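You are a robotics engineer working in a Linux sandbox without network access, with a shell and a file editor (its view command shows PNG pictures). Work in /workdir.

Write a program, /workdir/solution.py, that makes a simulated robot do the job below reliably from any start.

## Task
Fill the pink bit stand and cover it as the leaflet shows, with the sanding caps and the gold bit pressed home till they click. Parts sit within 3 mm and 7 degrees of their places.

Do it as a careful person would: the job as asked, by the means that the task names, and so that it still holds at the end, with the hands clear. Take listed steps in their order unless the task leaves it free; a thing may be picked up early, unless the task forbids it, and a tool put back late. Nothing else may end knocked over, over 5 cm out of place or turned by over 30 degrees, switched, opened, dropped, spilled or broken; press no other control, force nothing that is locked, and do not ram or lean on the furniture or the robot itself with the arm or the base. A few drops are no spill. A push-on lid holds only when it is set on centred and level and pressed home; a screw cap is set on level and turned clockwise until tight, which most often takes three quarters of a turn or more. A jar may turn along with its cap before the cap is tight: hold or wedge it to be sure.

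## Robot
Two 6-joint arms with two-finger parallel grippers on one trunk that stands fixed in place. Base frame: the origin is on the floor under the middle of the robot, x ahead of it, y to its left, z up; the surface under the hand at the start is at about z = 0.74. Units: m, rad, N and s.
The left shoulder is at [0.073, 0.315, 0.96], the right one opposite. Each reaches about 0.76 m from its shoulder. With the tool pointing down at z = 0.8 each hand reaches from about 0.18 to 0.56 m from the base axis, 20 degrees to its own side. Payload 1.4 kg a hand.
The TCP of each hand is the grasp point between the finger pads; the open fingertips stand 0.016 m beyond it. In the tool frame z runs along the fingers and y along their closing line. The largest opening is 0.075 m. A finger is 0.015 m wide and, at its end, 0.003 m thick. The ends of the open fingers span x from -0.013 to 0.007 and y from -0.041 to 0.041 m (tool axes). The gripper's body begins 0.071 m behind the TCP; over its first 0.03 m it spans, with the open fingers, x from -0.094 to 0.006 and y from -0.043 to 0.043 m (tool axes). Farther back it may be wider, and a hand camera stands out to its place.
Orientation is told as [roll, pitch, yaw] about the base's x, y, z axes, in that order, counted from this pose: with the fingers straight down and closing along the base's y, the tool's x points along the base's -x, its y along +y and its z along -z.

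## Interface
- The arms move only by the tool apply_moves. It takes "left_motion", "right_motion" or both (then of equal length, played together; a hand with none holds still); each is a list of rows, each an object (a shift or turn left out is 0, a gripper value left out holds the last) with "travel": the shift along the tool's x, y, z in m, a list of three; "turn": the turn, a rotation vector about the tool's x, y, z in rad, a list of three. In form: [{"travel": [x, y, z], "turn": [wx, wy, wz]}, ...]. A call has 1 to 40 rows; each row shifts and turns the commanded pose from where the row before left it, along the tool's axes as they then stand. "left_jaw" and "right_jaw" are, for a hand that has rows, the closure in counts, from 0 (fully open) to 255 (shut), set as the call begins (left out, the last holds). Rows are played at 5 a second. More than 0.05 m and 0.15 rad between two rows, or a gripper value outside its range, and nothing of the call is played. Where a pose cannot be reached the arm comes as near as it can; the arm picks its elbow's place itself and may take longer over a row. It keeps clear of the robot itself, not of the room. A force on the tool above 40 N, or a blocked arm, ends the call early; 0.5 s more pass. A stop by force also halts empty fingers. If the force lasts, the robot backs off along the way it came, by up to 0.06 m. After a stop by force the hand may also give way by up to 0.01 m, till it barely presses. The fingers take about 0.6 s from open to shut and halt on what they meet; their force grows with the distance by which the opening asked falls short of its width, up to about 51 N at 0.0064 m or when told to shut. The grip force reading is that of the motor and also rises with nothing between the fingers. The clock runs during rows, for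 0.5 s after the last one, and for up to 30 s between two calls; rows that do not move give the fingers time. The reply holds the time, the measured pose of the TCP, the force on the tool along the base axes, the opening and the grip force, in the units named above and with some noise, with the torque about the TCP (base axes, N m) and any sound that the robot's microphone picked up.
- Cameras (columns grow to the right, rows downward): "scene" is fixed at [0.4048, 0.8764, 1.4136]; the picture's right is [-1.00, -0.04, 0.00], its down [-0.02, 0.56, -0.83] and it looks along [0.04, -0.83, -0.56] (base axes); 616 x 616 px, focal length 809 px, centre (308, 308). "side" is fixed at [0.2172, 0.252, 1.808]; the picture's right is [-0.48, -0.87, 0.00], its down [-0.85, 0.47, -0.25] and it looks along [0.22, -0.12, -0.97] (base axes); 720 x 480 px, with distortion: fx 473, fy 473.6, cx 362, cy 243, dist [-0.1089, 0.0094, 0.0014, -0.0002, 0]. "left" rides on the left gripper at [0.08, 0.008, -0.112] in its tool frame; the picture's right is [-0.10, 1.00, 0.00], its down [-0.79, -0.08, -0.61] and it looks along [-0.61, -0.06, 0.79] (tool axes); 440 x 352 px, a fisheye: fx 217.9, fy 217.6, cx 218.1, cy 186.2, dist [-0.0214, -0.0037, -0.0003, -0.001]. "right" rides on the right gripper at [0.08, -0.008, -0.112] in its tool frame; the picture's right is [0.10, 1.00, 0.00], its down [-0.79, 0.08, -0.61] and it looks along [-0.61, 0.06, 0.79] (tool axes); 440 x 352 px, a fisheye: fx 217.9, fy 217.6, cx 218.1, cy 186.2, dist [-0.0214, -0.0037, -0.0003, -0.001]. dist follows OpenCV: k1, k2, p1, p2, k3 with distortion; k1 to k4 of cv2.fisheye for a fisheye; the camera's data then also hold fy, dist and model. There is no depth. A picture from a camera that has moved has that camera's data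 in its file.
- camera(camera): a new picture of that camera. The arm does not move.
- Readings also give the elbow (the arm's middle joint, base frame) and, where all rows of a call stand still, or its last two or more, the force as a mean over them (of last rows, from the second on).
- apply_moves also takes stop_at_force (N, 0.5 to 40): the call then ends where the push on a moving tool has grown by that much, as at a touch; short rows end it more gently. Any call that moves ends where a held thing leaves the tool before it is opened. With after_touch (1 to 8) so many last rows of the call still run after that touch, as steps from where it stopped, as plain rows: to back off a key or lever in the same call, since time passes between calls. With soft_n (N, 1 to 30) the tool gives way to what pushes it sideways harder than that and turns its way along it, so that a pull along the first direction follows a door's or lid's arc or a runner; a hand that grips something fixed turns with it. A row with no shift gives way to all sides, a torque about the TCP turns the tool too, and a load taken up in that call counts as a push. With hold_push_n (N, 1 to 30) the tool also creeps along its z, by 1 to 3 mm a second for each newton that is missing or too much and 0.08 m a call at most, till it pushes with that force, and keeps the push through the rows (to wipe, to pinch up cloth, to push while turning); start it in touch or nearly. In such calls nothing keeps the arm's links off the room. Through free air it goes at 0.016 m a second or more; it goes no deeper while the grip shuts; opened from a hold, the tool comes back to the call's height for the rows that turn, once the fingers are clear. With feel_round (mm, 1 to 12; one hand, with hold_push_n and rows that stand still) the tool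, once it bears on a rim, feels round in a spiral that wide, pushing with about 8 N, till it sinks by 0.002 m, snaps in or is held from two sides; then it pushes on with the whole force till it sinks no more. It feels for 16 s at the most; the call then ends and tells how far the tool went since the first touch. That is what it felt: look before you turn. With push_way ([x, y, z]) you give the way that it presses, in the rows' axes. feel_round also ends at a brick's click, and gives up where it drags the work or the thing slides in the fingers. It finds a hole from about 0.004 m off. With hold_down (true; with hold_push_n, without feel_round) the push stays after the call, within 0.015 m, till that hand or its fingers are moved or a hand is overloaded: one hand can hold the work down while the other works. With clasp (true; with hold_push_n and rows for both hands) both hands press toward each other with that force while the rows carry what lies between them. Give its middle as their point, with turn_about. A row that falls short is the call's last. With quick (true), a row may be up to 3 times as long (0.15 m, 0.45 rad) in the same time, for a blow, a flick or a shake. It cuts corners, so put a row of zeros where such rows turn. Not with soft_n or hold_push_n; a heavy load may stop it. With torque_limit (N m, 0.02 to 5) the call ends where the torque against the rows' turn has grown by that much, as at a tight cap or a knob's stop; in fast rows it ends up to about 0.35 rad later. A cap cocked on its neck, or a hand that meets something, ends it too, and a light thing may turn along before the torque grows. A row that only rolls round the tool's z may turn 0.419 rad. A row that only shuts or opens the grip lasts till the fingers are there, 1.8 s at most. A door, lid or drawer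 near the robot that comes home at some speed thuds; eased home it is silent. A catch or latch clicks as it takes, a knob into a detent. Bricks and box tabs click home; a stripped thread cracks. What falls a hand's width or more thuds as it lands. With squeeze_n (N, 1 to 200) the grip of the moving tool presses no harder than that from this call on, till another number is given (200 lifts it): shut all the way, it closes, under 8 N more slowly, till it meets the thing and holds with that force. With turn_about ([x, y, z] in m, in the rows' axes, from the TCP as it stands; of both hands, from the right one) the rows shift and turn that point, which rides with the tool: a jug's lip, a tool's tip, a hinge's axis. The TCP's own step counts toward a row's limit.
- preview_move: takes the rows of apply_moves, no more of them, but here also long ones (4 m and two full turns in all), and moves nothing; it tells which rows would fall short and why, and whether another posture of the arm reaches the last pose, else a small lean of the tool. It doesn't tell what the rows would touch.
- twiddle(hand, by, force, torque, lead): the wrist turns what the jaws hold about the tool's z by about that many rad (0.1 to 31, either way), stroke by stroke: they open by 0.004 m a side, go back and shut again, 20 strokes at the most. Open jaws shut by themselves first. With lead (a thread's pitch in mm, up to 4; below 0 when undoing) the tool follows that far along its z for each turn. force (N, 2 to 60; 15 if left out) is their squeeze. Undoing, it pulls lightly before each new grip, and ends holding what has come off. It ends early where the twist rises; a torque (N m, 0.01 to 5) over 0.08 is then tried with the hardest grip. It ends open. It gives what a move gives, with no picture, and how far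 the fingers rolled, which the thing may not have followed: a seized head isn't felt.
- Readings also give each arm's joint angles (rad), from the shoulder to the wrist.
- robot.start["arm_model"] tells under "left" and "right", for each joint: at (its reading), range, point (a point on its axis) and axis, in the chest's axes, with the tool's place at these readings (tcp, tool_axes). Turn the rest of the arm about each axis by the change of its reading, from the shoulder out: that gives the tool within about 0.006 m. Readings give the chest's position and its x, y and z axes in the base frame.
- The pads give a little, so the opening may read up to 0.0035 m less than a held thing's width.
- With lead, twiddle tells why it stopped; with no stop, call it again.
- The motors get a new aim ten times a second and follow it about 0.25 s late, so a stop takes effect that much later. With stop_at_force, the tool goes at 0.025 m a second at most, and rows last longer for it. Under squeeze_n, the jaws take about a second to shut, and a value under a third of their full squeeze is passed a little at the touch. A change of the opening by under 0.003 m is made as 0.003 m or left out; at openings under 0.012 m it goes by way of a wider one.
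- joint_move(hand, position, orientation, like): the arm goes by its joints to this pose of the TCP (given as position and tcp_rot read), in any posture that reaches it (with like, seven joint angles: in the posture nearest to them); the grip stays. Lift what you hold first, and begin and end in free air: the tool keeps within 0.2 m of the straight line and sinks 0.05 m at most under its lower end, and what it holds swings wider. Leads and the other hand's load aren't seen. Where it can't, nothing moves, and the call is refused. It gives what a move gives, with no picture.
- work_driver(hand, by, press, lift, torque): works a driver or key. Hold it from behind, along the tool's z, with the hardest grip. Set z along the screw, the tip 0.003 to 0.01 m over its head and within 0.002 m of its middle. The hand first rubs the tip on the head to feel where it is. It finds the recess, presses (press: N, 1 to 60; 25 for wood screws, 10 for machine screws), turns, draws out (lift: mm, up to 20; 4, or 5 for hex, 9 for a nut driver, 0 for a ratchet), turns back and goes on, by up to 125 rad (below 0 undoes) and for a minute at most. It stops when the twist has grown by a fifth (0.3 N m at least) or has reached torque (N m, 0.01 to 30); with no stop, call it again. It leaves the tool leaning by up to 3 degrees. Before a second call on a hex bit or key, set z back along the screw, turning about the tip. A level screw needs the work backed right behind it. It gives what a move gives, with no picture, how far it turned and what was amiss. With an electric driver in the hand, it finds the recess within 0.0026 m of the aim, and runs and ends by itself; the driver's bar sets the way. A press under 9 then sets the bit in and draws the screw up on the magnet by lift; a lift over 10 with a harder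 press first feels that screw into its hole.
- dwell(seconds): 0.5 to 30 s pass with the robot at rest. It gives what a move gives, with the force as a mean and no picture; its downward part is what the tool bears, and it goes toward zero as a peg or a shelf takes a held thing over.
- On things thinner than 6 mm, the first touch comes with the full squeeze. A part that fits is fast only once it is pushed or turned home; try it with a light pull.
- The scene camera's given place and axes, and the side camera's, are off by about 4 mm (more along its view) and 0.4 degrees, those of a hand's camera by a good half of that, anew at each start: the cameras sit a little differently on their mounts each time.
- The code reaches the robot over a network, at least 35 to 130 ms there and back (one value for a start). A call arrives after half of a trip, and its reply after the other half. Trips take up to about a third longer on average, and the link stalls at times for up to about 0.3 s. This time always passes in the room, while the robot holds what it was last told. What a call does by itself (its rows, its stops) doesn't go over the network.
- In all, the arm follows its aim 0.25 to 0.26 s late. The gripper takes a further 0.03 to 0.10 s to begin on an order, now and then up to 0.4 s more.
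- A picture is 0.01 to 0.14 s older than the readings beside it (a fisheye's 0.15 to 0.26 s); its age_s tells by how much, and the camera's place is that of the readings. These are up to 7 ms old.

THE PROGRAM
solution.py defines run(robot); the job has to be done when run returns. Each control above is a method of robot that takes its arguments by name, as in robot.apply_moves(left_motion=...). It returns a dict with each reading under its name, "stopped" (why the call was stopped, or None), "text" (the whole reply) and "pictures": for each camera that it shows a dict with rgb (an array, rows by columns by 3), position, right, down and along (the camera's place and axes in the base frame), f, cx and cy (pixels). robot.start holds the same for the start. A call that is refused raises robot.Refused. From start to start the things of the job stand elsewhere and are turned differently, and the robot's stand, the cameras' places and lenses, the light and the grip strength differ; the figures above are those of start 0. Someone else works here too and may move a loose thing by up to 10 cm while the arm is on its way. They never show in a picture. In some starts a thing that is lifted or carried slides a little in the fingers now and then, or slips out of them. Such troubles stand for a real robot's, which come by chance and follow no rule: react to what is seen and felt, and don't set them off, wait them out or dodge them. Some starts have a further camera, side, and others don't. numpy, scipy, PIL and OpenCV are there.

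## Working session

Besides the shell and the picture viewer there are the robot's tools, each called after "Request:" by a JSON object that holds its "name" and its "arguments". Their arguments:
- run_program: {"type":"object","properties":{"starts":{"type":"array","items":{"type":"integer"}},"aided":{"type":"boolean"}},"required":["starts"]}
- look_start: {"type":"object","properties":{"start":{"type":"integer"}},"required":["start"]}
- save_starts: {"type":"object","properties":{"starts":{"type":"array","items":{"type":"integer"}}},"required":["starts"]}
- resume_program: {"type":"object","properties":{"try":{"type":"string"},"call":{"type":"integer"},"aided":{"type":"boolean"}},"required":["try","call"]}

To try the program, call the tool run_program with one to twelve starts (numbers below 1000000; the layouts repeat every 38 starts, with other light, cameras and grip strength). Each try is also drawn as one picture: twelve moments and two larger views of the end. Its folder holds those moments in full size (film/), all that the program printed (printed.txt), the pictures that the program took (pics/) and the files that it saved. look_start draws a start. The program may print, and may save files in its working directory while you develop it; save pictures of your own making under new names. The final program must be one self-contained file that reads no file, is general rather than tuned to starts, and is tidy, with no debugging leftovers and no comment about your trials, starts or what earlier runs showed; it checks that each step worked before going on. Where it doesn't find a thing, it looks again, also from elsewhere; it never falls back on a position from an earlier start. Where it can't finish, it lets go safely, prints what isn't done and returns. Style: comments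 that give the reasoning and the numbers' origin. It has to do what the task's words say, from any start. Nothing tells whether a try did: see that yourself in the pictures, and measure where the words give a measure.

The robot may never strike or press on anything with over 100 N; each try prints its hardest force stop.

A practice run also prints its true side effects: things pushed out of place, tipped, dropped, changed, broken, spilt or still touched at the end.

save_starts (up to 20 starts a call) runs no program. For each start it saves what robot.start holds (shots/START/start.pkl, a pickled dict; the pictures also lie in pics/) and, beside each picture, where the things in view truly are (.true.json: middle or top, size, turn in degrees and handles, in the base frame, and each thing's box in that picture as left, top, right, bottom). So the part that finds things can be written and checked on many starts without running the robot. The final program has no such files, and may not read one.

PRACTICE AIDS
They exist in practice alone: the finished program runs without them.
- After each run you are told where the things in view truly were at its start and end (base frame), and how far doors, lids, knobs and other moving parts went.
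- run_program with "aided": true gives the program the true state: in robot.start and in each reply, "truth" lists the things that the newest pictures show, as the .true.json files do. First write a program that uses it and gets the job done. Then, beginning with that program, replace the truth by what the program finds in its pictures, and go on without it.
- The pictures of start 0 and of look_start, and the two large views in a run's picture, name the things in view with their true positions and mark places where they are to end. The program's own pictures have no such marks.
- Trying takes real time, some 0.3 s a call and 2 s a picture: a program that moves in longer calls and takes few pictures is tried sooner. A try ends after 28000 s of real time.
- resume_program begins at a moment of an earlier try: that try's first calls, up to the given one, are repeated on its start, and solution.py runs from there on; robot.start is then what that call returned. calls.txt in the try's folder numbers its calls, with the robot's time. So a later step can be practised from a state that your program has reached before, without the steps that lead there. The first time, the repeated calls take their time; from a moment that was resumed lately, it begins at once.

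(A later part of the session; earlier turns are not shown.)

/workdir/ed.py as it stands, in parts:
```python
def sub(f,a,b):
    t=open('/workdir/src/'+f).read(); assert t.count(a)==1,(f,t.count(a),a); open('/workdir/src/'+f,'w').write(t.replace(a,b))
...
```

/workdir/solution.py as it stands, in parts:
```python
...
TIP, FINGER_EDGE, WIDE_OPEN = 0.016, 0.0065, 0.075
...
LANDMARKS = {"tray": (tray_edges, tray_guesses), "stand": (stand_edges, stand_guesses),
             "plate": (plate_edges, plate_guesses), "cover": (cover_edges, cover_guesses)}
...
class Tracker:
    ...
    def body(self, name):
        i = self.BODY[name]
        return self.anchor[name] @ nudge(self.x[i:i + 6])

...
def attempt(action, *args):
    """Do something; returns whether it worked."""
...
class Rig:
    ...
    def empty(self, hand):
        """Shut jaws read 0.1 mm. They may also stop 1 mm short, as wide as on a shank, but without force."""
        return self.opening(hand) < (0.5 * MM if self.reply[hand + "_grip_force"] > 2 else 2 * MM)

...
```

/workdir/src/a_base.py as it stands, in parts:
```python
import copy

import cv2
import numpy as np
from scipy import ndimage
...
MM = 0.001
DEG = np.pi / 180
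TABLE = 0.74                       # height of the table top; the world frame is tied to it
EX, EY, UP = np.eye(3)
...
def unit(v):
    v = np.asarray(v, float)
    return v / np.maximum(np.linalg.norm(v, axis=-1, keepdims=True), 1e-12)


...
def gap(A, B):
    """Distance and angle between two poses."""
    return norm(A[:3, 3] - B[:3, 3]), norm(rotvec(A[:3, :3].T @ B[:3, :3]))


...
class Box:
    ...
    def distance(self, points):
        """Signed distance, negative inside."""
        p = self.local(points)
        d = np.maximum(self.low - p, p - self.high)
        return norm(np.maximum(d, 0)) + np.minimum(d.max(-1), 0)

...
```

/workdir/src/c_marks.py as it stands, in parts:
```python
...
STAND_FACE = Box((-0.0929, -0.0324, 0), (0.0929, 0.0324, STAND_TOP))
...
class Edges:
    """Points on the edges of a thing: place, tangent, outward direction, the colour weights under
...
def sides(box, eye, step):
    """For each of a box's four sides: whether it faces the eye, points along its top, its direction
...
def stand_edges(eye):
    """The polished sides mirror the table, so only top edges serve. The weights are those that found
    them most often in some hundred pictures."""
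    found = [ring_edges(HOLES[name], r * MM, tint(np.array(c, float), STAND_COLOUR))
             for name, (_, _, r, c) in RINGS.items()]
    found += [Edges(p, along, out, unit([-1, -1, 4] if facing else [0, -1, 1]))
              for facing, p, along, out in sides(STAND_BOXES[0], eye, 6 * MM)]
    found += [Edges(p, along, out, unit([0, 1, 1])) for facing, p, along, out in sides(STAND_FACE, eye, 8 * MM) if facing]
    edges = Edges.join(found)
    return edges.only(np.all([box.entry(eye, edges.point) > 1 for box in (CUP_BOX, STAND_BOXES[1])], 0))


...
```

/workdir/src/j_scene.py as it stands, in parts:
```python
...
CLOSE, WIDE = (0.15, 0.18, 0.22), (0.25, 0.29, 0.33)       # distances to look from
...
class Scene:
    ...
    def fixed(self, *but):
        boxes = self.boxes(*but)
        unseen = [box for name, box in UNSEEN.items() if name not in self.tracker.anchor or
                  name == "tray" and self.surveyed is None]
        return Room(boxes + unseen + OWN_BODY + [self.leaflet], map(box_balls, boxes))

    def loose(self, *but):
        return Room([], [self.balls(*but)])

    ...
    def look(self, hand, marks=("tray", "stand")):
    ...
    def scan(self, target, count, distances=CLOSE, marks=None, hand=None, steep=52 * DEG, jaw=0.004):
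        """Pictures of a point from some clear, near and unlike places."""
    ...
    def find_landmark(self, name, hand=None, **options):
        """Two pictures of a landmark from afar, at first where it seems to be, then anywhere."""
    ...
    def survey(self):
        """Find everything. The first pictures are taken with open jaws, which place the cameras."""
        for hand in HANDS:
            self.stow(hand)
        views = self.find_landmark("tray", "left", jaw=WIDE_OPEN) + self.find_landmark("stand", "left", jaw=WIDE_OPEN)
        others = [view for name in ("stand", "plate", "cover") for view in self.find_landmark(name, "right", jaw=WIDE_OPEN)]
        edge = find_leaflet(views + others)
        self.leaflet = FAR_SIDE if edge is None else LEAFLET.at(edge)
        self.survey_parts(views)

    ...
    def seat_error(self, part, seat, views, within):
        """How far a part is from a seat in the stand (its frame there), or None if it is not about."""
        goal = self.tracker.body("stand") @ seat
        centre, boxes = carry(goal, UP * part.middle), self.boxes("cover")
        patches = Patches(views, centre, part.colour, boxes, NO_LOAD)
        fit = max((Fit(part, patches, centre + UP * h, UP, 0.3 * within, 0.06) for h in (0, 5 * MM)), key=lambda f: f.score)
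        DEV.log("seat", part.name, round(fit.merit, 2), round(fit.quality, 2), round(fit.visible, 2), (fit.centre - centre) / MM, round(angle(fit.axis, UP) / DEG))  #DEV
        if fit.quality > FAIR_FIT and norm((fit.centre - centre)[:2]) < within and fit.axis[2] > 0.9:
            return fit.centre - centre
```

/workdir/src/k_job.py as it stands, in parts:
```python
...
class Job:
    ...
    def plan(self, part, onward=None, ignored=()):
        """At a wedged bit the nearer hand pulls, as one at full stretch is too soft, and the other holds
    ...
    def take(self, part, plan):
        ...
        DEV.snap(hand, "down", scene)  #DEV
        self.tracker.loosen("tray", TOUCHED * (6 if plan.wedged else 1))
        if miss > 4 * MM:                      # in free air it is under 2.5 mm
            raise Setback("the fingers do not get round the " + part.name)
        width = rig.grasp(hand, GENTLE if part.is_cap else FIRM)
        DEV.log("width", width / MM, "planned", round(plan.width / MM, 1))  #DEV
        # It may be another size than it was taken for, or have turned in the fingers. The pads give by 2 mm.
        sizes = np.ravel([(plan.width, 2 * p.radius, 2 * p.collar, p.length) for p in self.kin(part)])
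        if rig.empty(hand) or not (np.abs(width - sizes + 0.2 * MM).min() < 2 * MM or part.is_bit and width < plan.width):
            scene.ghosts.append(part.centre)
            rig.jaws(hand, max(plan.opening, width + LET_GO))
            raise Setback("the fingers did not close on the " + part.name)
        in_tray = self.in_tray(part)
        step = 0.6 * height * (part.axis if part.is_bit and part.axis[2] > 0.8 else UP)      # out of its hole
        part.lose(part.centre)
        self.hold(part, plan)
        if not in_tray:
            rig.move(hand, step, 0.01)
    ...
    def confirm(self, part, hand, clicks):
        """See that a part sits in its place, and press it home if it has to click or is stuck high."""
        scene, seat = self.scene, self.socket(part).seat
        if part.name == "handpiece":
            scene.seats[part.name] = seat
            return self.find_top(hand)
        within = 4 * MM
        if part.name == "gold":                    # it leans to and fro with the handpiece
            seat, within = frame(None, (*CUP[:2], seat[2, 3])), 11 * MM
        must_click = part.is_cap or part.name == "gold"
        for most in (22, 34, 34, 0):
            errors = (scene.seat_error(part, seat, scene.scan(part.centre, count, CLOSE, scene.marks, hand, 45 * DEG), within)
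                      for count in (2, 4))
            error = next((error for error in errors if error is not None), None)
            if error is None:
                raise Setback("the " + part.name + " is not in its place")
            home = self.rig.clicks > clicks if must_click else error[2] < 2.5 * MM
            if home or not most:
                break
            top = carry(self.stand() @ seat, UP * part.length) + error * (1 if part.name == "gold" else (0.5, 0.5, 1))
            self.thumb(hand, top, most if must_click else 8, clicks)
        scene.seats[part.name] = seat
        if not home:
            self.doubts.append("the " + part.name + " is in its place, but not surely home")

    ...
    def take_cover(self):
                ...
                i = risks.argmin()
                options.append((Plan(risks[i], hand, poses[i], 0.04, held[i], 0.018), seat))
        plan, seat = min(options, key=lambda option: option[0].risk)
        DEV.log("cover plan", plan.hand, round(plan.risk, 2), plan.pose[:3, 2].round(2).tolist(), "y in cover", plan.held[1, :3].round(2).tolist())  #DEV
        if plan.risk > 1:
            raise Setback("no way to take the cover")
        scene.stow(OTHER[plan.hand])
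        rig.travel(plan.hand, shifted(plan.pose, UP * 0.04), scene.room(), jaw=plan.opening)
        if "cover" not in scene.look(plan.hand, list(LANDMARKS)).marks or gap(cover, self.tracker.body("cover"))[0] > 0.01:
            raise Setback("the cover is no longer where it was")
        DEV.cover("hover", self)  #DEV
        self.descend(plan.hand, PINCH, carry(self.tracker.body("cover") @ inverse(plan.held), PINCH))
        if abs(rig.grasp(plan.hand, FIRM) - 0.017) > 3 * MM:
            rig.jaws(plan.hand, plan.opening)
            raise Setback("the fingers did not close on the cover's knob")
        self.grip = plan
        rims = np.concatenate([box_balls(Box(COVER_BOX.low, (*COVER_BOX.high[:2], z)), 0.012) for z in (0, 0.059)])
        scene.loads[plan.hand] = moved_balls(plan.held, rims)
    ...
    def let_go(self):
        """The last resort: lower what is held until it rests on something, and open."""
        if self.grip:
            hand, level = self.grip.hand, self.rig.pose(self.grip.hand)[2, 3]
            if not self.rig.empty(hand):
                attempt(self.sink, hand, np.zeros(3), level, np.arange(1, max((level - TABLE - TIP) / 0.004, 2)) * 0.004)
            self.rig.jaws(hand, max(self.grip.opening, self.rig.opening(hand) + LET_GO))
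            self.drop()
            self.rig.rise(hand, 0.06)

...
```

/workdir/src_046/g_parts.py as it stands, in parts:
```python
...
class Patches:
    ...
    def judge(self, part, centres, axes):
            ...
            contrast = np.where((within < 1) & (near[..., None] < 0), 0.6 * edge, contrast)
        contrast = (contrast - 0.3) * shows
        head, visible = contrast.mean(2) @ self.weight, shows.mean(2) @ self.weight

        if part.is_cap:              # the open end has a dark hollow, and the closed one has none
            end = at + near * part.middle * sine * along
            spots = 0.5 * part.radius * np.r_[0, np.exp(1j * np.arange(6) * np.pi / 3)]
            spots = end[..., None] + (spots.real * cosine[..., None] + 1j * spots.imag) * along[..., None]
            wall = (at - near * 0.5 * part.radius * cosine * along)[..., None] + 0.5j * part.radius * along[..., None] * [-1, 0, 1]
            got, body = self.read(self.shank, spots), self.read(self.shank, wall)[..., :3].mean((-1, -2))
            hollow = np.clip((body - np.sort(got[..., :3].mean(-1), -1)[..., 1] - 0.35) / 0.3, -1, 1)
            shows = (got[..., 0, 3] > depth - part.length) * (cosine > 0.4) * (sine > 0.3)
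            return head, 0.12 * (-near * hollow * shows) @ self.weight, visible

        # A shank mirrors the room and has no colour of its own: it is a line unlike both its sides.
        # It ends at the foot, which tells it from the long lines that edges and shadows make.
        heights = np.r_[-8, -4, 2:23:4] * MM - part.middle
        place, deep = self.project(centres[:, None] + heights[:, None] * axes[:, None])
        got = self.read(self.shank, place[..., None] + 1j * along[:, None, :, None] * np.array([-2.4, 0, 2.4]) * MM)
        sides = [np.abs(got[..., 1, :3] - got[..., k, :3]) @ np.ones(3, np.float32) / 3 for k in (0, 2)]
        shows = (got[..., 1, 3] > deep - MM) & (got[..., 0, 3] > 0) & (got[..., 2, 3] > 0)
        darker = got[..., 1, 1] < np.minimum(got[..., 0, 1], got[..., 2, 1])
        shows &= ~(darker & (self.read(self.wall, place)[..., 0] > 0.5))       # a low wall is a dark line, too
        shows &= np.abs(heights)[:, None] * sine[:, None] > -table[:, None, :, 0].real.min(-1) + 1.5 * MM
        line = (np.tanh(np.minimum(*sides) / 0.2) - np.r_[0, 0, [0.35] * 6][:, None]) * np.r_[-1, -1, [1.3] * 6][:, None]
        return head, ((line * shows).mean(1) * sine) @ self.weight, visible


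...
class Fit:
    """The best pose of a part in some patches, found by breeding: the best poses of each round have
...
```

```bash
cd /workdir; cat src/h_plan.py src/i_gauge.py
```

```text
from g_parts import *


# ---------------------------------------------------------------- planning a grasp
# Each way to do a step gets a risk, a rough chance of trouble, and the least risky is taken.
# A bit that lies flat can be carried straight to its hole only if it happens to point the right
# way: the hand has to lean back by 35 degrees to take it and forward by 55 to stand it up. Any other
# is first laid out on the bare end of the table, pointing that way.

SPINS = np.arange(0, 360, 10) * DEG
SLANTS = np.arange(-35, 66, 5) * DEG       # those at which a hand can hold a part upright
THUMB = np.array([0.0018, 0, TIP])         # the middle of the shut fingertips
PINCH = np.array([0, 0, 0.012])            # the point of the tool that has to be exact in a grasp
LET_GO = 6 * MM                            # the jaws open by this much to release a part


class Plan:
    """A hand at a pose, open by so much, round a part of that width whose frame in the tool's is held."""

    def __init__(self, risk=np.inf, hand=None, pose=None, opening=None, held=None, width=None):
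        self.risk, self.hand, self.pose, self.opening, self.held, self.width = risk, hand, pose, opening, held, width
        self.wedged, self.pin = False, None        # for a wedged bit, how the other hand holds the tray


def held_frames(slant, skew, height, x, depth):
    """Frames of a part in the tool's. slant is the angle from the fingers' direction to its foot, toward
    the camera, and skew its angle to the pads; the point at that height of its axis is at (x, 0, depth)."""
    M = spin(1, slant + np.pi) @ spin(0, skew)
    M[..., :3, 3] = np.stack(np.broadcast_arrays(x, 0, depth), -1) - np.asarray(height)[..., None] * M[..., :3, 2]
    return M


def slant_of(held):
    return np.arctan2(-held[..., 0, 2], -held[..., 2, 2])


def nearness(clearance):
    """Risk of passing a thing this closely, when place and motion are each good to a millimetre."""
    return np.where(clearance > 0, 0.25 * np.exp(-np.maximum(clearance, 0) / (1.4 * MM)), 0.25 - clearance / (12 * MM))


def pose_risks(arm, poses, opening, fixed, loose, lifts=(0,)):
    """Risk of having a hand in each pose, and at some heights over it, among things that give way
    and things that do not. What cannot be done at all has a risk over 1, which grows with the fault."""
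    opening = np.broadcast_to(opening, len(poses))
    height = height_of_hand(poses, opening)
    risk = 0.15 * nearness(height) + np.maximum(-height, 0) / (3 * MM) + 8 * np.maximum(poses[:, 2, 2] + 0.42, 0)
    hopeful = risk < 3
    risk[~hopeful] += 2
    at = np.flatnonzero(hopeful)
    raised = np.repeat(poses[None, at], len(lifts), 0)
    raised[..., 2, 3] += np.array(lifts)[:, None]
    free = leeway(arm.angles(raised[::max(len(lifts) - 1, 1)], 1)).min(0)
    risk[at] += 0.04 * np.exp(-np.maximum(free, 0) / 0.15) + 10 * np.clip(0.07 - free, 0, 0.2)
    at, raised = at[free > -0.1], raised[:, free > -0.1]
    hard, soft = (room.clearance(raised.reshape(-1, 4, 4), np.tile(opening[at], len(lifts)), 0.008)
                  .reshape(len(lifts), -1).min(0) for room in (fixed, loose))
    risk[at] += 0.7 * nearness(hard) + np.maximum(-hard, 0) / (4 * MM) + nearness(soft)
    return risk


def way_down(part):
    """Heights over a grasp or a goal at which the hand is checked; from the last it is clear of the part."""
    return np.array([0, 0.15, 0.35, 0.65, 1]) * max(0.034, 0.65 * part.length)


def grip_risks(part, slant, skew, height, x, depth):
    """How surely the pads close on a part: (risk, its frame once they have squared it, its width)."""
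    by_ends = np.abs(skew) > 55 * DEG
    held = held_frames(slant, np.sign(skew) * by_ends * np.pi / 2, height, x, depth)
    inside = within_pad(carry_all(held, part.heights[:, None] * UP))
    # The pads may meet what lies up to 1.5 mm outside them, and can count on what is as far inside.
    radius = np.where(inside > -1.5 * MM, part.radii, 0).max(1)
    inside = np.where(part.radii > radius[:, None] - 0.4 * MM, inside, -0.01)
    length, deepest = np.clip(inside / (1.5 * MM), 0, 1).sum(1), inside.max(1)
    balls = part.balls(np.eye(4))
    fouled = (balls[:, 3] - finger_distance(carry_all(held, balls[:, :3]), 2 * radius[:, None] + MM)).max(1)
    by_sides = 0.2 * np.exp(-length / 3) + np.maximum(fouled, 0) / (4 * MM) + 0.03 * (radius < 2 * MM) + 0.22 * skew ** 2
    ends = within_pad(carry_all(held_frames(slant, skew, height, x, depth), np.outer([0, part.length], UP))).min(1)
    deepest = np.where(by_ends, ends, deepest)
    risk = np.where(by_ends, (0.04 if part.is_cap else 0.14) + 0.3 * (np.abs(skew) - np.pi / 2) ** 2, by_sides)
    risk += 0.35 * np.exp(-np.maximum(deepest, 0) / (1.3 * MM)) + np.maximum(-deepest, 0) / (3 * MM)
    held[by_ends, 1, 3] = -held[by_ends, 1, 2] * part.length / 2
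    return risk, held, np.where(by_ends, part.length, 2 * radius)


def goal_plan(arm, goal, held, width, fixed, loose, lifts):
    """Poses and risks, for every turn about its axis, of bringing a part in some holds to its goal."""
    poses = goal @ spin(2, SPINS) @ inverse_all(held)[..., None, :, :]
    fixed, loose = fixed.near(goal[:3, 3], 0.3), loose.near(goal[:3, 3], 0.3)
    risks = pose_risks(arm, poses.reshape(-1, 4, 4), width + LET_GO, fixed, loose, lifts)
    return poses, risks.reshape(poses.shape[:-2])


def goal_risks(arm, part, goal, fixed, loose):
    """What each slant risks at the goal. The more a hand leans, the more it slips sideways as it pushes."""
    held = held_frames(SLANTS, 0 * SLANTS, part.waist + 0 * SLANTS, 0, 0.011)
    risks = goal_plan(arm, goal, held, 2 * part.radius, fixed, loose, way_down(part)[::4])[1]
    return risks.min(1) + 0.04 * SLANTS ** 2


def laying_rise(slant):
    """The least angle at which a part held at this slant can be let go over the table."""
    middle = np.where(slant > 0, 100 * DEG, -80 * DEG)
    return np.maximum(np.abs(slant - middle) - 45 * DEG, 0)


def breed(risks_of, genes, low, high, scale):
    """The least risky genes within bounds: the best of each round have children that differ from them
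    by less and less."""
    for k, size in enumerate(np.geomspace(1, 0.1, 9)):
        risks = risks_of(genes)
        order = np.argsort(risks)[:max(40 - 6 * k, 5)]
        shape = (170, len(scale))
        changes = size * scale * RANDOM.normal(size=shape) * (RANDOM.random(shape) < 0.6)
        genes = np.r_[genes[order], np.clip(np.resize(genes[order], shape) + changes, low, high)]
    return risks[order[0]], genes[:1]


def hopeful(arm, poses, most=600):
    """Most poses drawn at random are plainly out of the question; these are the numbers of the best."""
    keep = np.flatnonzero((poses[:, 2, 2] < -0.42) & (height_of_hand(poses, 0.02) > -5 * MM))
    return keep[np.argsort(-np.minimum(leeway(arm.angles(poses[keep], 1)), 0.07), kind="stable")[:most]]


def best_grasp(arm, hand, part, onward, fixed, loose, tried, firm):
    """The least risky way for a hand to take a part. onward gives what each slant risks at the goal;
    with None the part is only to be laid down elsewhere. tried are poses that failed. For a firm pull
    the pads have to reach past the head's lower end, as it creeps out of them a little."""
    M = part.frame()
    fixed, loose = fixed.near(part.centre, 0.22), loose.near(part.centre, 0.22)
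    neighbours = loose.balls[norm(loose.balls[:, None] - part.balls()).min(1) > 0]

    def poses_of(genes):
        return M @ spin(2, genes[:, 5]) @ inverse_all(held_frames(*genes[:, :5].T))

    def risks_of(genes):
        slant, skew, poses = genes[:, 0], genes[:, 1], poses_of(genes)
        risk, held, width = grip_risks(part, *genes[:, :5].T)
        opening = np.minimum(width + genes[:, 6], WIDE_OPEN)
        risk += pose_risks(arm, poses, opening, fixed, loose, way_down(part))
        others = carry_all(inverse_all(poses), neighbours[:, :3])            # would they be pinched along with it?
        caught = np.minimum(within_pad(others) + neighbours[:, 3], opening[:, None] / 2 - np.abs(others[..., 1]))
        risk += 0.3 * np.clip(caught.max(1, initial=-1) / (2 * MM) + 0.3, 0, 1)
        if onward is None:
            risk += 0.12 * laying_rise(slant_of(held)) * (np.abs(skew) < 55 * DEG)
        else:                              # its foot has to stand out, and the head must not swing
            risk += np.interp(slant, SLANTS, onward) + (width < 3 * MM)
            risk += 0.1 * np.clip(1 + within_pad(held[:, :3, 3]) / (4 * MM), 0, 3)
        if firm:
            head = carry_all(held, np.outer(part.profile[0, 0] + np.array([1, 8]) * MM, UP))
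            risk += 40 * np.maximum(4 * MM - within_pad(head).min(1), 0) + 0.1 * slant ** 2 + np.abs(skew)
        for pose in tried:
            risk += 0.1 * np.exp(-np.abs(poses - pose)[:, :3].reshape(len(poses), -1).sum(1) / 0.8)
        return risk

    # Genes: slant, skew, height, x, depth, turn about the part's axis, and what the jaws open beyond it.
    low = np.array([-4, -np.pi / 2, 2 * MM, -6 * MM, 3 * MM, -4, 4 * MM])
    high = np.array([4, np.pi / 2, part.length - 2 * MM, 5 * MM, 15.5 * MM, 4, 24 * MM])
    if onward is not None:
        low[:3] = SLANTS[0], 0, max(part.profile[0, 0] + 2 * MM, part.waist - 10 * MM)
        high[:3] = SLANTS[-1], 0, min(high[2], part.waist + 10 * MM)
    genes = RANDOM.uniform(low, high, (5000, 7))
    genes[:, 3:5] = RANDOM.uniform((-1 * MM, 10 * MM), (3 * MM, 14 * MM), (len(genes), 2))
    if onward is None:
        genes[::3, 1] *= 0.2
        genes[1::3, 1:3] = np.c_[np.sign(genes[1::3, 1]) * np.pi / 2, 0 * genes[1::3, 1] + part.length / 2]
    genes = genes[hopeful(arm, poses_of(genes))]
    if not len(genes):
        return Plan()
    risk, best = breed(risks_of, genes, low, high, np.array([0.2, 0.2, 3 * MM, 1.5 * MM, 1.5 * MM, 0.2, 4 * MM]))
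    _, held, width = grip_risks(part, *best[:, :5].T)
    return Plan(risk, hand, poses_of(best)[0], min(width[0] + best[0, 6], WIDE_OPEN), held[0], width[0])


def best_pin(arm, hand, tray, part, fixed, loose):
    """How shut fingertips can hold the tray down and leave the other hand room to pull at a part."""
    base, block = TRAY_BOXES
    bit = carry(inverse(tray), part.centre)[:2]
    puller = np.c_[part.centre - HAND_BALLS[:3, 2:3] * UP, HAND_BALLS[:3, 3]]

    def poses_of(genes):
        x, y, azimuth, tilt, roll = genes.T
        poses = placed(tool_axes(azimuth, tilt) @ spin(2, roll), carry(tray, np.c_[x, y, 0 * x]), THUMB)
        floor = np.where(x > block.low[0] + 10 * MM, TRAY_TOP, base.high[2])          # the block or the ledge
        poses[:, 2, 3] += floor + 4 * MM - (carry_all(poses, SHUT_HAND[:12])[..., 2].min(1) - TABLE)
        return poses

    def risks_of(genes):
        poses, edges = poses_of(genes), np.array([base.low[:2], base.high[:2]])
        # The tray would tip about the edge from which the fingertips have the worst lever against the pull.
        lever = ((genes[:, None, :2] - edges) / (bit - edges)).min((1, 2))
        q = arm.angles(poses, 1)
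        crowded = np.maximum(0.012 - ball_gap(arm_balls(arm, q), puller), 0)
        return (pose_risks(arm, poses, 0, fixed, loose, (0, 0.008, 0.02, 0.04)) + 0.6 * (1 - lever) ** 2
                + 0.05 * genes[:, 3] ** 2 + 12 * crowded + 0.4 * np.maximum(0.3 - leeway(q), 0))

    # Genes: x and y on the tray, azimuth, tilt, and the roll about the fingers.
    ahead = bearing(hand, part.centre)
    low = np.r_[base.low[:2] + 10 * MM, ahead - 1.2, 0, -2]
    high = np.r_[block.high[:2] - 10 * MM, ahead + 1.2, 62 * DEG, 2]
    genes = RANDOM.uniform(low, high, (6000, 5))
    genes = genes[hopeful(arm, poses_of(genes))]
    if not len(genes):
        return Plan()
    risk, best = breed(risks_of, genes, low, high, np.array([8 * MM, 8 * MM, 0.15, 0.08, 0.2]))
    return Plan(risk, hand, poses_of(best)[0], 0)


def lying_frames(part, places, headings, rise):
    """Frames of a part with its middle over the places, rising by an angle, just clear of the table."""
    turns = spin(2, headings) @ spin(1, np.pi / 2 - rise)
    middles = places + UP * (0.8 * MM - (part.skin @ turns[0, 2, :3]).min())
    return placed(np.tile(turns, (len(places), 1, 1)), np.repeat(middles, len(turns), 0), UP * part.middle)


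def best_lay(arms, grasp, part, onward, fixed, loose, marks):
    """Where to lay a held part so that a hand can take it leaning back: (plan, the part's frame).
    onward gives, by hand, what that risks at the goal."""
    side = 1 if grasp.hand == "left" else -1
    places = grid([0.27, 0.31, 0.35], side * np.arange(-0.1, 0.46, 0.05), TABLE).reshape(-1, 3)
    headings = np.arange(0, 360, 20) * DEG
    flat = lying_frames(part, places, headings, 0)
    leaning = flat @ inverse(held_frames(55 * DEG, 0, part.waist, 0, 0.0135))
    later = np.min([risk + pose_risks(arms[hand], leaning, 0.025, fixed, loose) for hand, risk in onward.items()], 0)
    # It should lie well apart from all else, so that it is easy to see and may roll a little.
    beads = carry_all(flat, part.balls(np.eye(4))[:, :3])
    later = np.minimum(later, 1) + 0.3 * np.exp(-np.minimum(fixed.distance(beads), loose.distance(beads)).min(1) / 0.025)
    # But far from the landmarks, a camera's place is known only to some 5 mm.
    later += 0.8 * np.maximum(norm(flat[:, None, :3, 3] - marks).min(1) - 0.25, 0)
    order = np.argsort(later + 0.03 * RANDOM.random(len(later)))[:100]
    best, opening = (Plan(), None), min(grasp.width + LET_GO, WIDE_OPEN)
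    for rise in np.array([0, 25, -25, 50, -50]) * DEG:           # let go at an angle, it falls over by itself
        if 0.12 * abs(rise) + later[order].min() < best[0].risk:
            frames = lying_frames(part, places, headings, rise)[order]
            poses = (frames[:, None] @ spin(2, SPINS) @ inverse(grasp.held)).reshape(-1, 4, 4)
            drop = np.maximum(1.5 * MM - height_of_hand(poses, opening), 0)
            poses[:, 2, 3] += drop
            risks = pose_risks(arms[grasp.hand], poses, opening, fixed, loose) + drop / (80 * MM) + 0.12 * abs(rise)
            risks += np.repeat(later[order], len(SPINS))
            risks += 2 * np.maximum(np.abs(poses[:, 2, 1]) - 0.5, 0)         # it would rest on the lower finger
            i = risks.argmin()
            if risks[i] < best[0].risk:
                best = Plan(risks[i], grasp.hand, poses[i], opening, grasp.held, grasp.width), frames[i // len(SPINS)]
    return best
from h_plan import *


# ---------------------------------------------------------------- a part in the fingers
# The pads centre a part between them, but where it sits along and across them, and at what slant,
# only a look from the side tells. One hand shows it to the other over the bare end of the table.

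GAUGE_POINT = np.array([0.29, 0, 0.92])
# The fingers' side view (mm, x and z in the tool's frame), a mean over many such pictures.
STRAIGHT_SIDE = np.array([(6.5, 8), (6.5, -30)]) * MM
FLARE_SIDE = np.array([(-14.0, 6), (-16, 4), (-23, -4), (-30, -12), (-37.6, -20)]) * MM
PAD_MIDDLE = np.array([0, 0, 0.008])
STEEL = unit([-1, 0, 1])           # metal may be darker or brighter than the wood, but is never as red


def gauge_poses(arms, hand, room):
    """Poses of the hand that shows and the hand that looks, whose camera sights along the closing line.
    Of some places those come first at which it has bare wood behind the part."""
    side = 1 if hand == "left" else -1
    showing = placed(tool_axes(0, 35 * DEG, -side * 50 * DEG), GAUGE_POINT, (0.008, 0, 0.014))
    back = showing[:3, 1] * np.sign(showing[2, 1])
    looking = placed(tool_axes(-side * 30 * DEG, -32 * DEG, side * 35 * DEG), GAUGE_POINT + 0.125 * back,
                     arms[OTHER[hand]].true_mount[:3, 3])
    shifts = grid([0, -0.012], np.arange(-0.12, 0.13, 0.04), 0).reshape(-1, 3)
    sight = GAUGE_POINT + shifts[:, None] - np.arange(0.1, 0.3, 0.02)[:, None] * back
    worth = np.minimum(room.distance(sight).min(1), 0.07) - 0.1 * norm(shifts)
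    return [(shifted(showing, shift), shifted(looking, shift)) for shift in shifts[np.argsort(-worth)[:3]]]


def finger_sides(eye, opening):
    """Outline of both fingers from the side: at each height, the outermost of their four edges. The
    weights see the wood behind them, but hardly the grey ribs on them."""
    edges = []
    for corners, outward in ((STRAIGHT_SIDE, EX), (FLARE_SIDE, -EX)):
        z = np.linspace(corners[0, 1], corners[-1, 1], 21)
        x, y = np.interp(-z, -corners[:, 1], corners[:, 0]), opening / 2 + np.interp(z, FINGER_Z, FINGER_THICK)
        four = np.array([np.stack([x, v + 0 * z, z], 1) for v in (-y, -opening / 2, opening / 2, y)])
        tangent = unit(np.gradient(four[1], axis=0))
        normal = unit(cross(tangent, four[1] - eye))
        normal *= np.sign(normal @ outward)[:, None]
        outermost = np.sum(unit(four - eye) * normal, -1).argmax(0)
        edges.append(Edges(four[outermost, np.arange(len(z))], tangent, normal, unit([-1, 0, 0.6])))
    return Edges(*Edges.join(edges).fields()[:4])


def part_sides(part, eye):
    """Outline of a part (in its own frame, as is the eye) that is seen from the side, against wood."""
    sideways = unit(cross(UP, eye))
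    nearward = cross(sideways, UP)
    steel = part.heights < part.profile[0, 0]
    colour = np.array(PALETTE[part.colour], float)
    weight = np.where(steel[:, None], STEEL, tint(colour, WOOD) if part.colour == "gold" else unit(colour - WOOD))
    slope = np.gradient(part.radii, part.heights)
    even = np.abs(slope) < 0.7
    edges = [Edges(part.heights[:, None] * UP + side * part.radii[:, None] * sideways,
                   unit(UP + side * slope[:, None] * sideways), side * sideways, weight).only(even) for side in (-1, 1)]
    # Of the foot's circle the half shows that lies outermost as the eye sees it.
    c = np.linspace(-0.6, 0.6, 9)[:, None]
    foot = part.radii[0] * (c * sideways - np.sign(eye[2]) * np.sqrt(1 - c * c) * -nearward)
    return Edges.join([Edges(*Edges.join(edges).fields()[:4]), Edges(foot, sideways, -UP, weight[0])])


def side_view(view, tool, opening):
    """The other hand's picture less the fingers, with its pose in their frame; None if they are not found."""
    view = view.seen_from(tool)
    fingers = finger_sides(view.eye, opening)
    shift, _ = best_shift(view, fingers, 36)
    middle = fingers.point.mean(0)
    first = view.rays(view.project(middle) + shift) * norm(middle - view.eye) + view.eye - middle
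    spread = np.diag([5 * MM, 3 * MM, 5 * MM, 0.012, 0.03, 0.012]) ** 2
    motion, _, agreeing = register(view, fingers, spread, np.r_[first, 0, 0, 0], 5)
    if agreeing.mean() < 0.55:
        return None
    view = view.seen_from(motion).without(hand_clouds(np.eye(4), opening)[:4], 2)
    view.shared = {}
    return view


def rounding(view, cap, held):
    """By how much the corners of the end that is taken for a cap's foot are cut off: under 1 mm of
    blur at the square open end, over 1.6 mm at the closed one."""
    local = view.seen_from(held)
    cells = grid(np.arange(-2.5 * MM, 4 * MM, 0.1 * MM), np.linspace(-1, 1, 161) * (cap.radius + 2 * MM), 0)
    uv = local.project(cells[..., :1] * UP + cells[..., 1:2] * unit(cross(UP, local.eye)))
    green = local.read(uv, how=cv2.INTER_CUBIC)[..., 1]
    inside = (green <= (np.median(green[0]) + np.median(green[33:48, 50:-50])) / 2) & local.shows(uv)
    inside = np.r_[cells[inside] @ np.array([1, 1j, 0]), 4 * MM]
    # How far it reaches to one side, a corner, the end, a corner and the other side, for some slants.
    reach = (inside[:, None, None] / np.exp(1j * DEG * (np.arange(-12, 13)[:, None] + np.arange(90, 271, 45)))).real
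    return np.min(reach.max(0) @ np.array([0.354, -0.5, 0.707, -0.5, 0.354]))


def swung(held, swing):
    """A part's frame after it has swung about the middle of the grip."""
    return frame(rot(EY * swing), PAD_MIDDLE) @ frame(None, -PAD_MIDDLE) @ held


def seek_bit(view, bit, expected):
    """Where a held bit has most of its edges on real ones. It may have been taken the other way round."""
    tries = []
    for start, doubt in ((expected, 0), (expected @ bit.flip, 20)):
        for swing in np.arange(-42, 43, 3) * DEG:
            M = swung(start, swing)
            local = view.seen_from(M)
            shift, votes = best_shift(local, part_sides(bit, local.eye), 14)
            ray = view.rays(view.project(M[:3, 3]) + shift)
            tries.append((votes - 6 * abs(swing) - doubt, frame(M[:3, :3], view.eye - ray * view.eye[1] / ray[1])))
    return max(tries, key=lambda t: t[0])[1]


def seek_cap(view, cap, expected):
    """Only some millimetres of a cap's edges stand out of the fingers, so it is sought by its area: it
    has to cover what is of its colour and nothing else. Of like places the nearest counts."""
    steps = np.arange(-75, 76) * 0.4 * MM
    cells = grid(steps, steps, 0)[..., [0, 2, 1]] + PINCH
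    uv = view.project(cells)
    own = colour_chances(view.read(uv), dict(tray=1, stand=1, wall=0))[..., COLOURS.index("cap")]
    evidence, shifts, tries = np.float32((2 * own - 0.8) * view.shows(uv)), (cells - PINCH)[55:-55, 55:-55], []
    for swing in np.arange(-96, 97, 4) * DEG:
        x, _, z = np.moveaxis(carry(inverse(swung(expected, swing)), cells[20:-20, 20:-20]), -1, 0)
        inside = np.float32(np.abs(x) < np.interp(z, *cap.profile.T, left=0, right=0))
        votes = cv2.matchTemplate(evidence, inside, cv2.TM_CCORR) - (norm(shifts) / (2 * MM)) ** 2 - 14 * abs(swing)
        tries.append((votes.max(), shifted(swung(expected, swing), shifts.reshape(-1, 3)[votes.argmax()])))
    return max(tries, key=lambda t: t[0])[1]


def gauge(view, part, expected):
    """How much of a held part's outline is found in a side view, and its frame in the tool's frame."""
    M = (seek_cap if part.is_cap else seek_bit)(view, part, expected)
    local = view.seen_from(M)
    edges = part_sides(part, local.eye)
    in_plane = np.kron(np.eye(2), M[:3, :3].T) * [1.5 * MM, 1e-5, 1.5 * MM, 1e-4, 0.06, 1e-4]
    motion, _, agreeing = register(local, edges, in_plane @ in_plane.T, reach=5)
    seen, M = local.shows(local.project(carry(motion, edges.point))).sum(), M @ motion
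    return agreeing.sum() / (seen + 3), M @ part.flip if part.is_cap and rounding(view, part, M) > 1.3 * MM else M
```

```bash
cd /workdir; cat > /tmp/e2.py <<'EOF'
from ed import *
sub('c_marks.py','''    found += [Edges(p, along, out, unit([0, 1, 1])) for facing, p, along, out in sides(STAND_FACE, eye, 8 * MM) if facing]
''','''    found += [Edges(p, along, out, unit([0, 1, 1]))
              for facing, p, along, out in sides(STAND_FACE, eye, 8 * MM) if facing]
''')
sub('g_parts.py','''            wall = (at - near * 0.5 * part.radius * cosine * along)[..., None] + 0.5j * part.radius * along[..., None] * [-1, 0, 1]
''','''            wall = 0.5 * part.radius * (1j * np.array([-1, 0, 1]) - (near * cosine)[..., None])
            wall = at[..., None] + wall * along[..., None]
''')
sub('g_parts.py','''        line = (np.tanh(np.minimum(*sides) / 0.2) - np.r_[0, 0, [0.35] * 6][:, None]) * np.r_[-1, -1, [1.3] * 6][:, None]
''','''        line = np.tanh(np.minimum(*sides) / 0.2)
        line = np.where((heights < -part.middle)[:, None], -line, 1.3 * (line - 0.35))
''')
sub('h_plan.py','''    by_sides = 0.2 * np.exp(-length / 3) + np.maximum(fouled, 0) / (4 * MM) + 0.03 * (radius < 2 * MM) + 0.22 * skew ** 2
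''','''    by_sides = (0.2 * np.exp(-length / 3) + np.maximum(fouled, 0) / (4 * MM) + 0.03 * (radius < 2 * MM)
                + 0.22 * skew ** 2)
''')
sub('h_plan.py','''    later = np.minimum(later, 1) + 0.3 * np.exp(-np.minimum(fixed.distance(beads), loose.distance(beads)).min(1) / 0.025)
''','''    apart = np.minimum(fixed.distance(beads), loose.distance(beads)).min(1)
    later = np.minimum(later, 1) + 0.3 * np.exp(-apart / 0.025)
''')
sub('j_scene.py','''        others = [view for name in ("stand", "plate", "cover") for view in self.find_landmark(name, "right", jaw=WIDE_OPEN)]
''','''        others = [view for name in ("stand", "plate", "cover")
                  for view in self.find_landmark(name, "right", jaw=WIDE_OPEN)]
''')
sub('j_scene.py','''        fit = max((Fit(part, patches, centre + UP * h, UP, 0.3 * within, 0.06) for h in (0, 5 * MM)), key=lambda f: f.score)
''','''        fits = [Fit(part, patches, centre + UP * height, UP, 0.3 * within, 0.06) for height in (0, 5 * MM)]
        fit = max(fits, key=lambda fit: fit.score)
''')
sub('k_job.py','''        if rig.empty(hand) or not (np.abs(width - sizes + 0.2 * MM).min() < 2 * MM or part.is_bit and width < plan.width):
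''','''        fitting = np.abs(width - sizes + 0.2 * MM).min() < 2 * MM or part.is_bit and width < plan.width
        if rig.empty(hand) or not fitting:
''')
sub('k_job.py','''            errors = (scene.seat_error(part, seat, scene.scan(part.centre, count, CLOSE, scene.marks, hand, 45 * DEG), within)
                      for count in (2, 4))
''','''            scans = (scene.scan(part.centre, count, CLOSE, scene.marks, hand, 45 * DEG) for count in (2, 4))
            errors = (scene.seat_error(part, seat, views, within) for views in scans)
''')
sub('k_job.py','''        if "cover" not in scene.look(plan.hand, list(LANDMARKS)).marks or gap(cover, self.tracker.body("cover"))[0] > 0.01:
''','''        view = scene.look(plan.hand, list(LANDMARKS))
        if "cover" not in view.marks or gap(cover, self.tracker.body("cover"))[0] > 0.01:
''')
sub('k_job.py','''                attempt(self.sink, hand, np.zeros(3), level, np.arange(1, max((level - TABLE - TIP) / 0.004, 2)) * 0.004)
''','''                depths = np.arange(4 * MM, max(level - TABLE - TIP, 8 * MM), 4 * MM)
                attempt(self.sink, hand, np.zeros(3), level, depths)
''')
sub('a_base.py','''import copy

import cv2
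''','''"""Fill the bit stand as the leaflet shows, cover it, and fit the gold bit into the handpiece in its cup.

The leaflet's steps are kept in their order: three polishers, three felt bits, three mandrels, their three
caps, two brushes, the cover, the handpiece, the gold bit. Each part is found in the hands' pictures, taken,
shown to the other hand to see how it is held, felt into its place, and then looked at there. A step that
fails raises Setback; the hands then get clear, and the part is looked for afresh.

Lengths are in metres, angles in radians and forces in newtons. Poses are 4 x 4 frames.
"""
import copy

import cv2
''')
EOF
PYTHONPATH=/workdir python /tmp/e2.py; python build.py final; python smoke.py x; cp solution.py final_a.py; python - <<'EOF'
import numpy as np
# equivalence of the two rewritten expressions
r=np.random.default_rng(0)
at=r.normal(size=(5,3))+1j*r.normal(size=(5,3)); along=r.normal(size=(5,3))+1j*r.normal(size=(5,3)); near=np.sign(r.normal(size=(5,3))); cosine=r.random((5,3)); R=0.006
a=(at - near * 0.5 * R * cosine * along)[..., None] + 0.5j * R * along[..., None] * [-1, 0, 1]
w=0.5*R*(1j*np.array([-1,0,1])-(near*cosine)[...,None]); b=at[...,None]+w*along[...,None]
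print(np.abs(a-b).max())
m=r.random((5,8,3)); mid=0.03; heights=np.r_[-8,-4,2:23:4]*1e-3-mid
a=(np.tanh(m/0.2)-np.r_[0,0,[0.35]*6][:,None])*np.r_[-1,-1,[1.3]*6][:,None]
l=np.tanh(m/0.2); b=np.where((heights<-mid)[:,None],-l,1.3*(l-0.35)); print(np.abs(a-b).max())
EOF
python build.py dev; python smoke.py; cat brief.sh; cat t_tray.py
```

```text
2943 lines
unused ['_'] []
long []
2.220446049250313e-16
0.0
2989 lines
#!/bin/bash
# brief.sh RUN : one line per attempt
awk '/^=====/{if(l)print l; l=$0; sub(/===== /,"",l); next} /^take/{l=l" | take "$2" "($3~/left|right/?substr($3,1,1)" r"$5" s"$7:substr($4,1,1)" r"$6" s"$8)} /^lay/{l=l" lay"} /^pin/{l=l" pin"$2} /^draw/{n++; d=$7} /^  gauge|^!!!!!|^lay/{if(n)l=l" draw"n":"d; n=0} /^poke/{l=l" p"} /^again/{l=l" AGAIN"} /^seat/{l=l" seat"} /snap|click/{l=l" CLICK"} /left the tool/{if($0~/<</)l=l" SLIP"} /^!!!!!/{s=$0; sub(/!!!!! SETBACK (the )?/,"",s); l=l" !"substr(s,1,44)} END{print l}' /workdir/runs/$1/log.txt
import sys,glob,pickle,numpy as np
for r in sorted(sum((glob.glob('runs/'+a+'_*') for a in sys.argv[1:]),[])):
    fs=sorted(glob.glob(r+'/views/*.pkl'))
    if len(fs)<20: continue
    a=pickle.load(open(fs[15],'rb'))['bodies'].get('tray'); b=pickle.load(open(fs[-1],'rb'))['bodies'].get('tray')
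    if a is None: continue
    M=np.linalg.inv(a)@b; print(r,'moved',round(np.linalg.norm(M[:2,3])*1000),'turn',round(np.degrees(np.arctan2(M[1,0],M[0,0]))),'draws',open(r+'/log.txt').read().count('\npin '))
```

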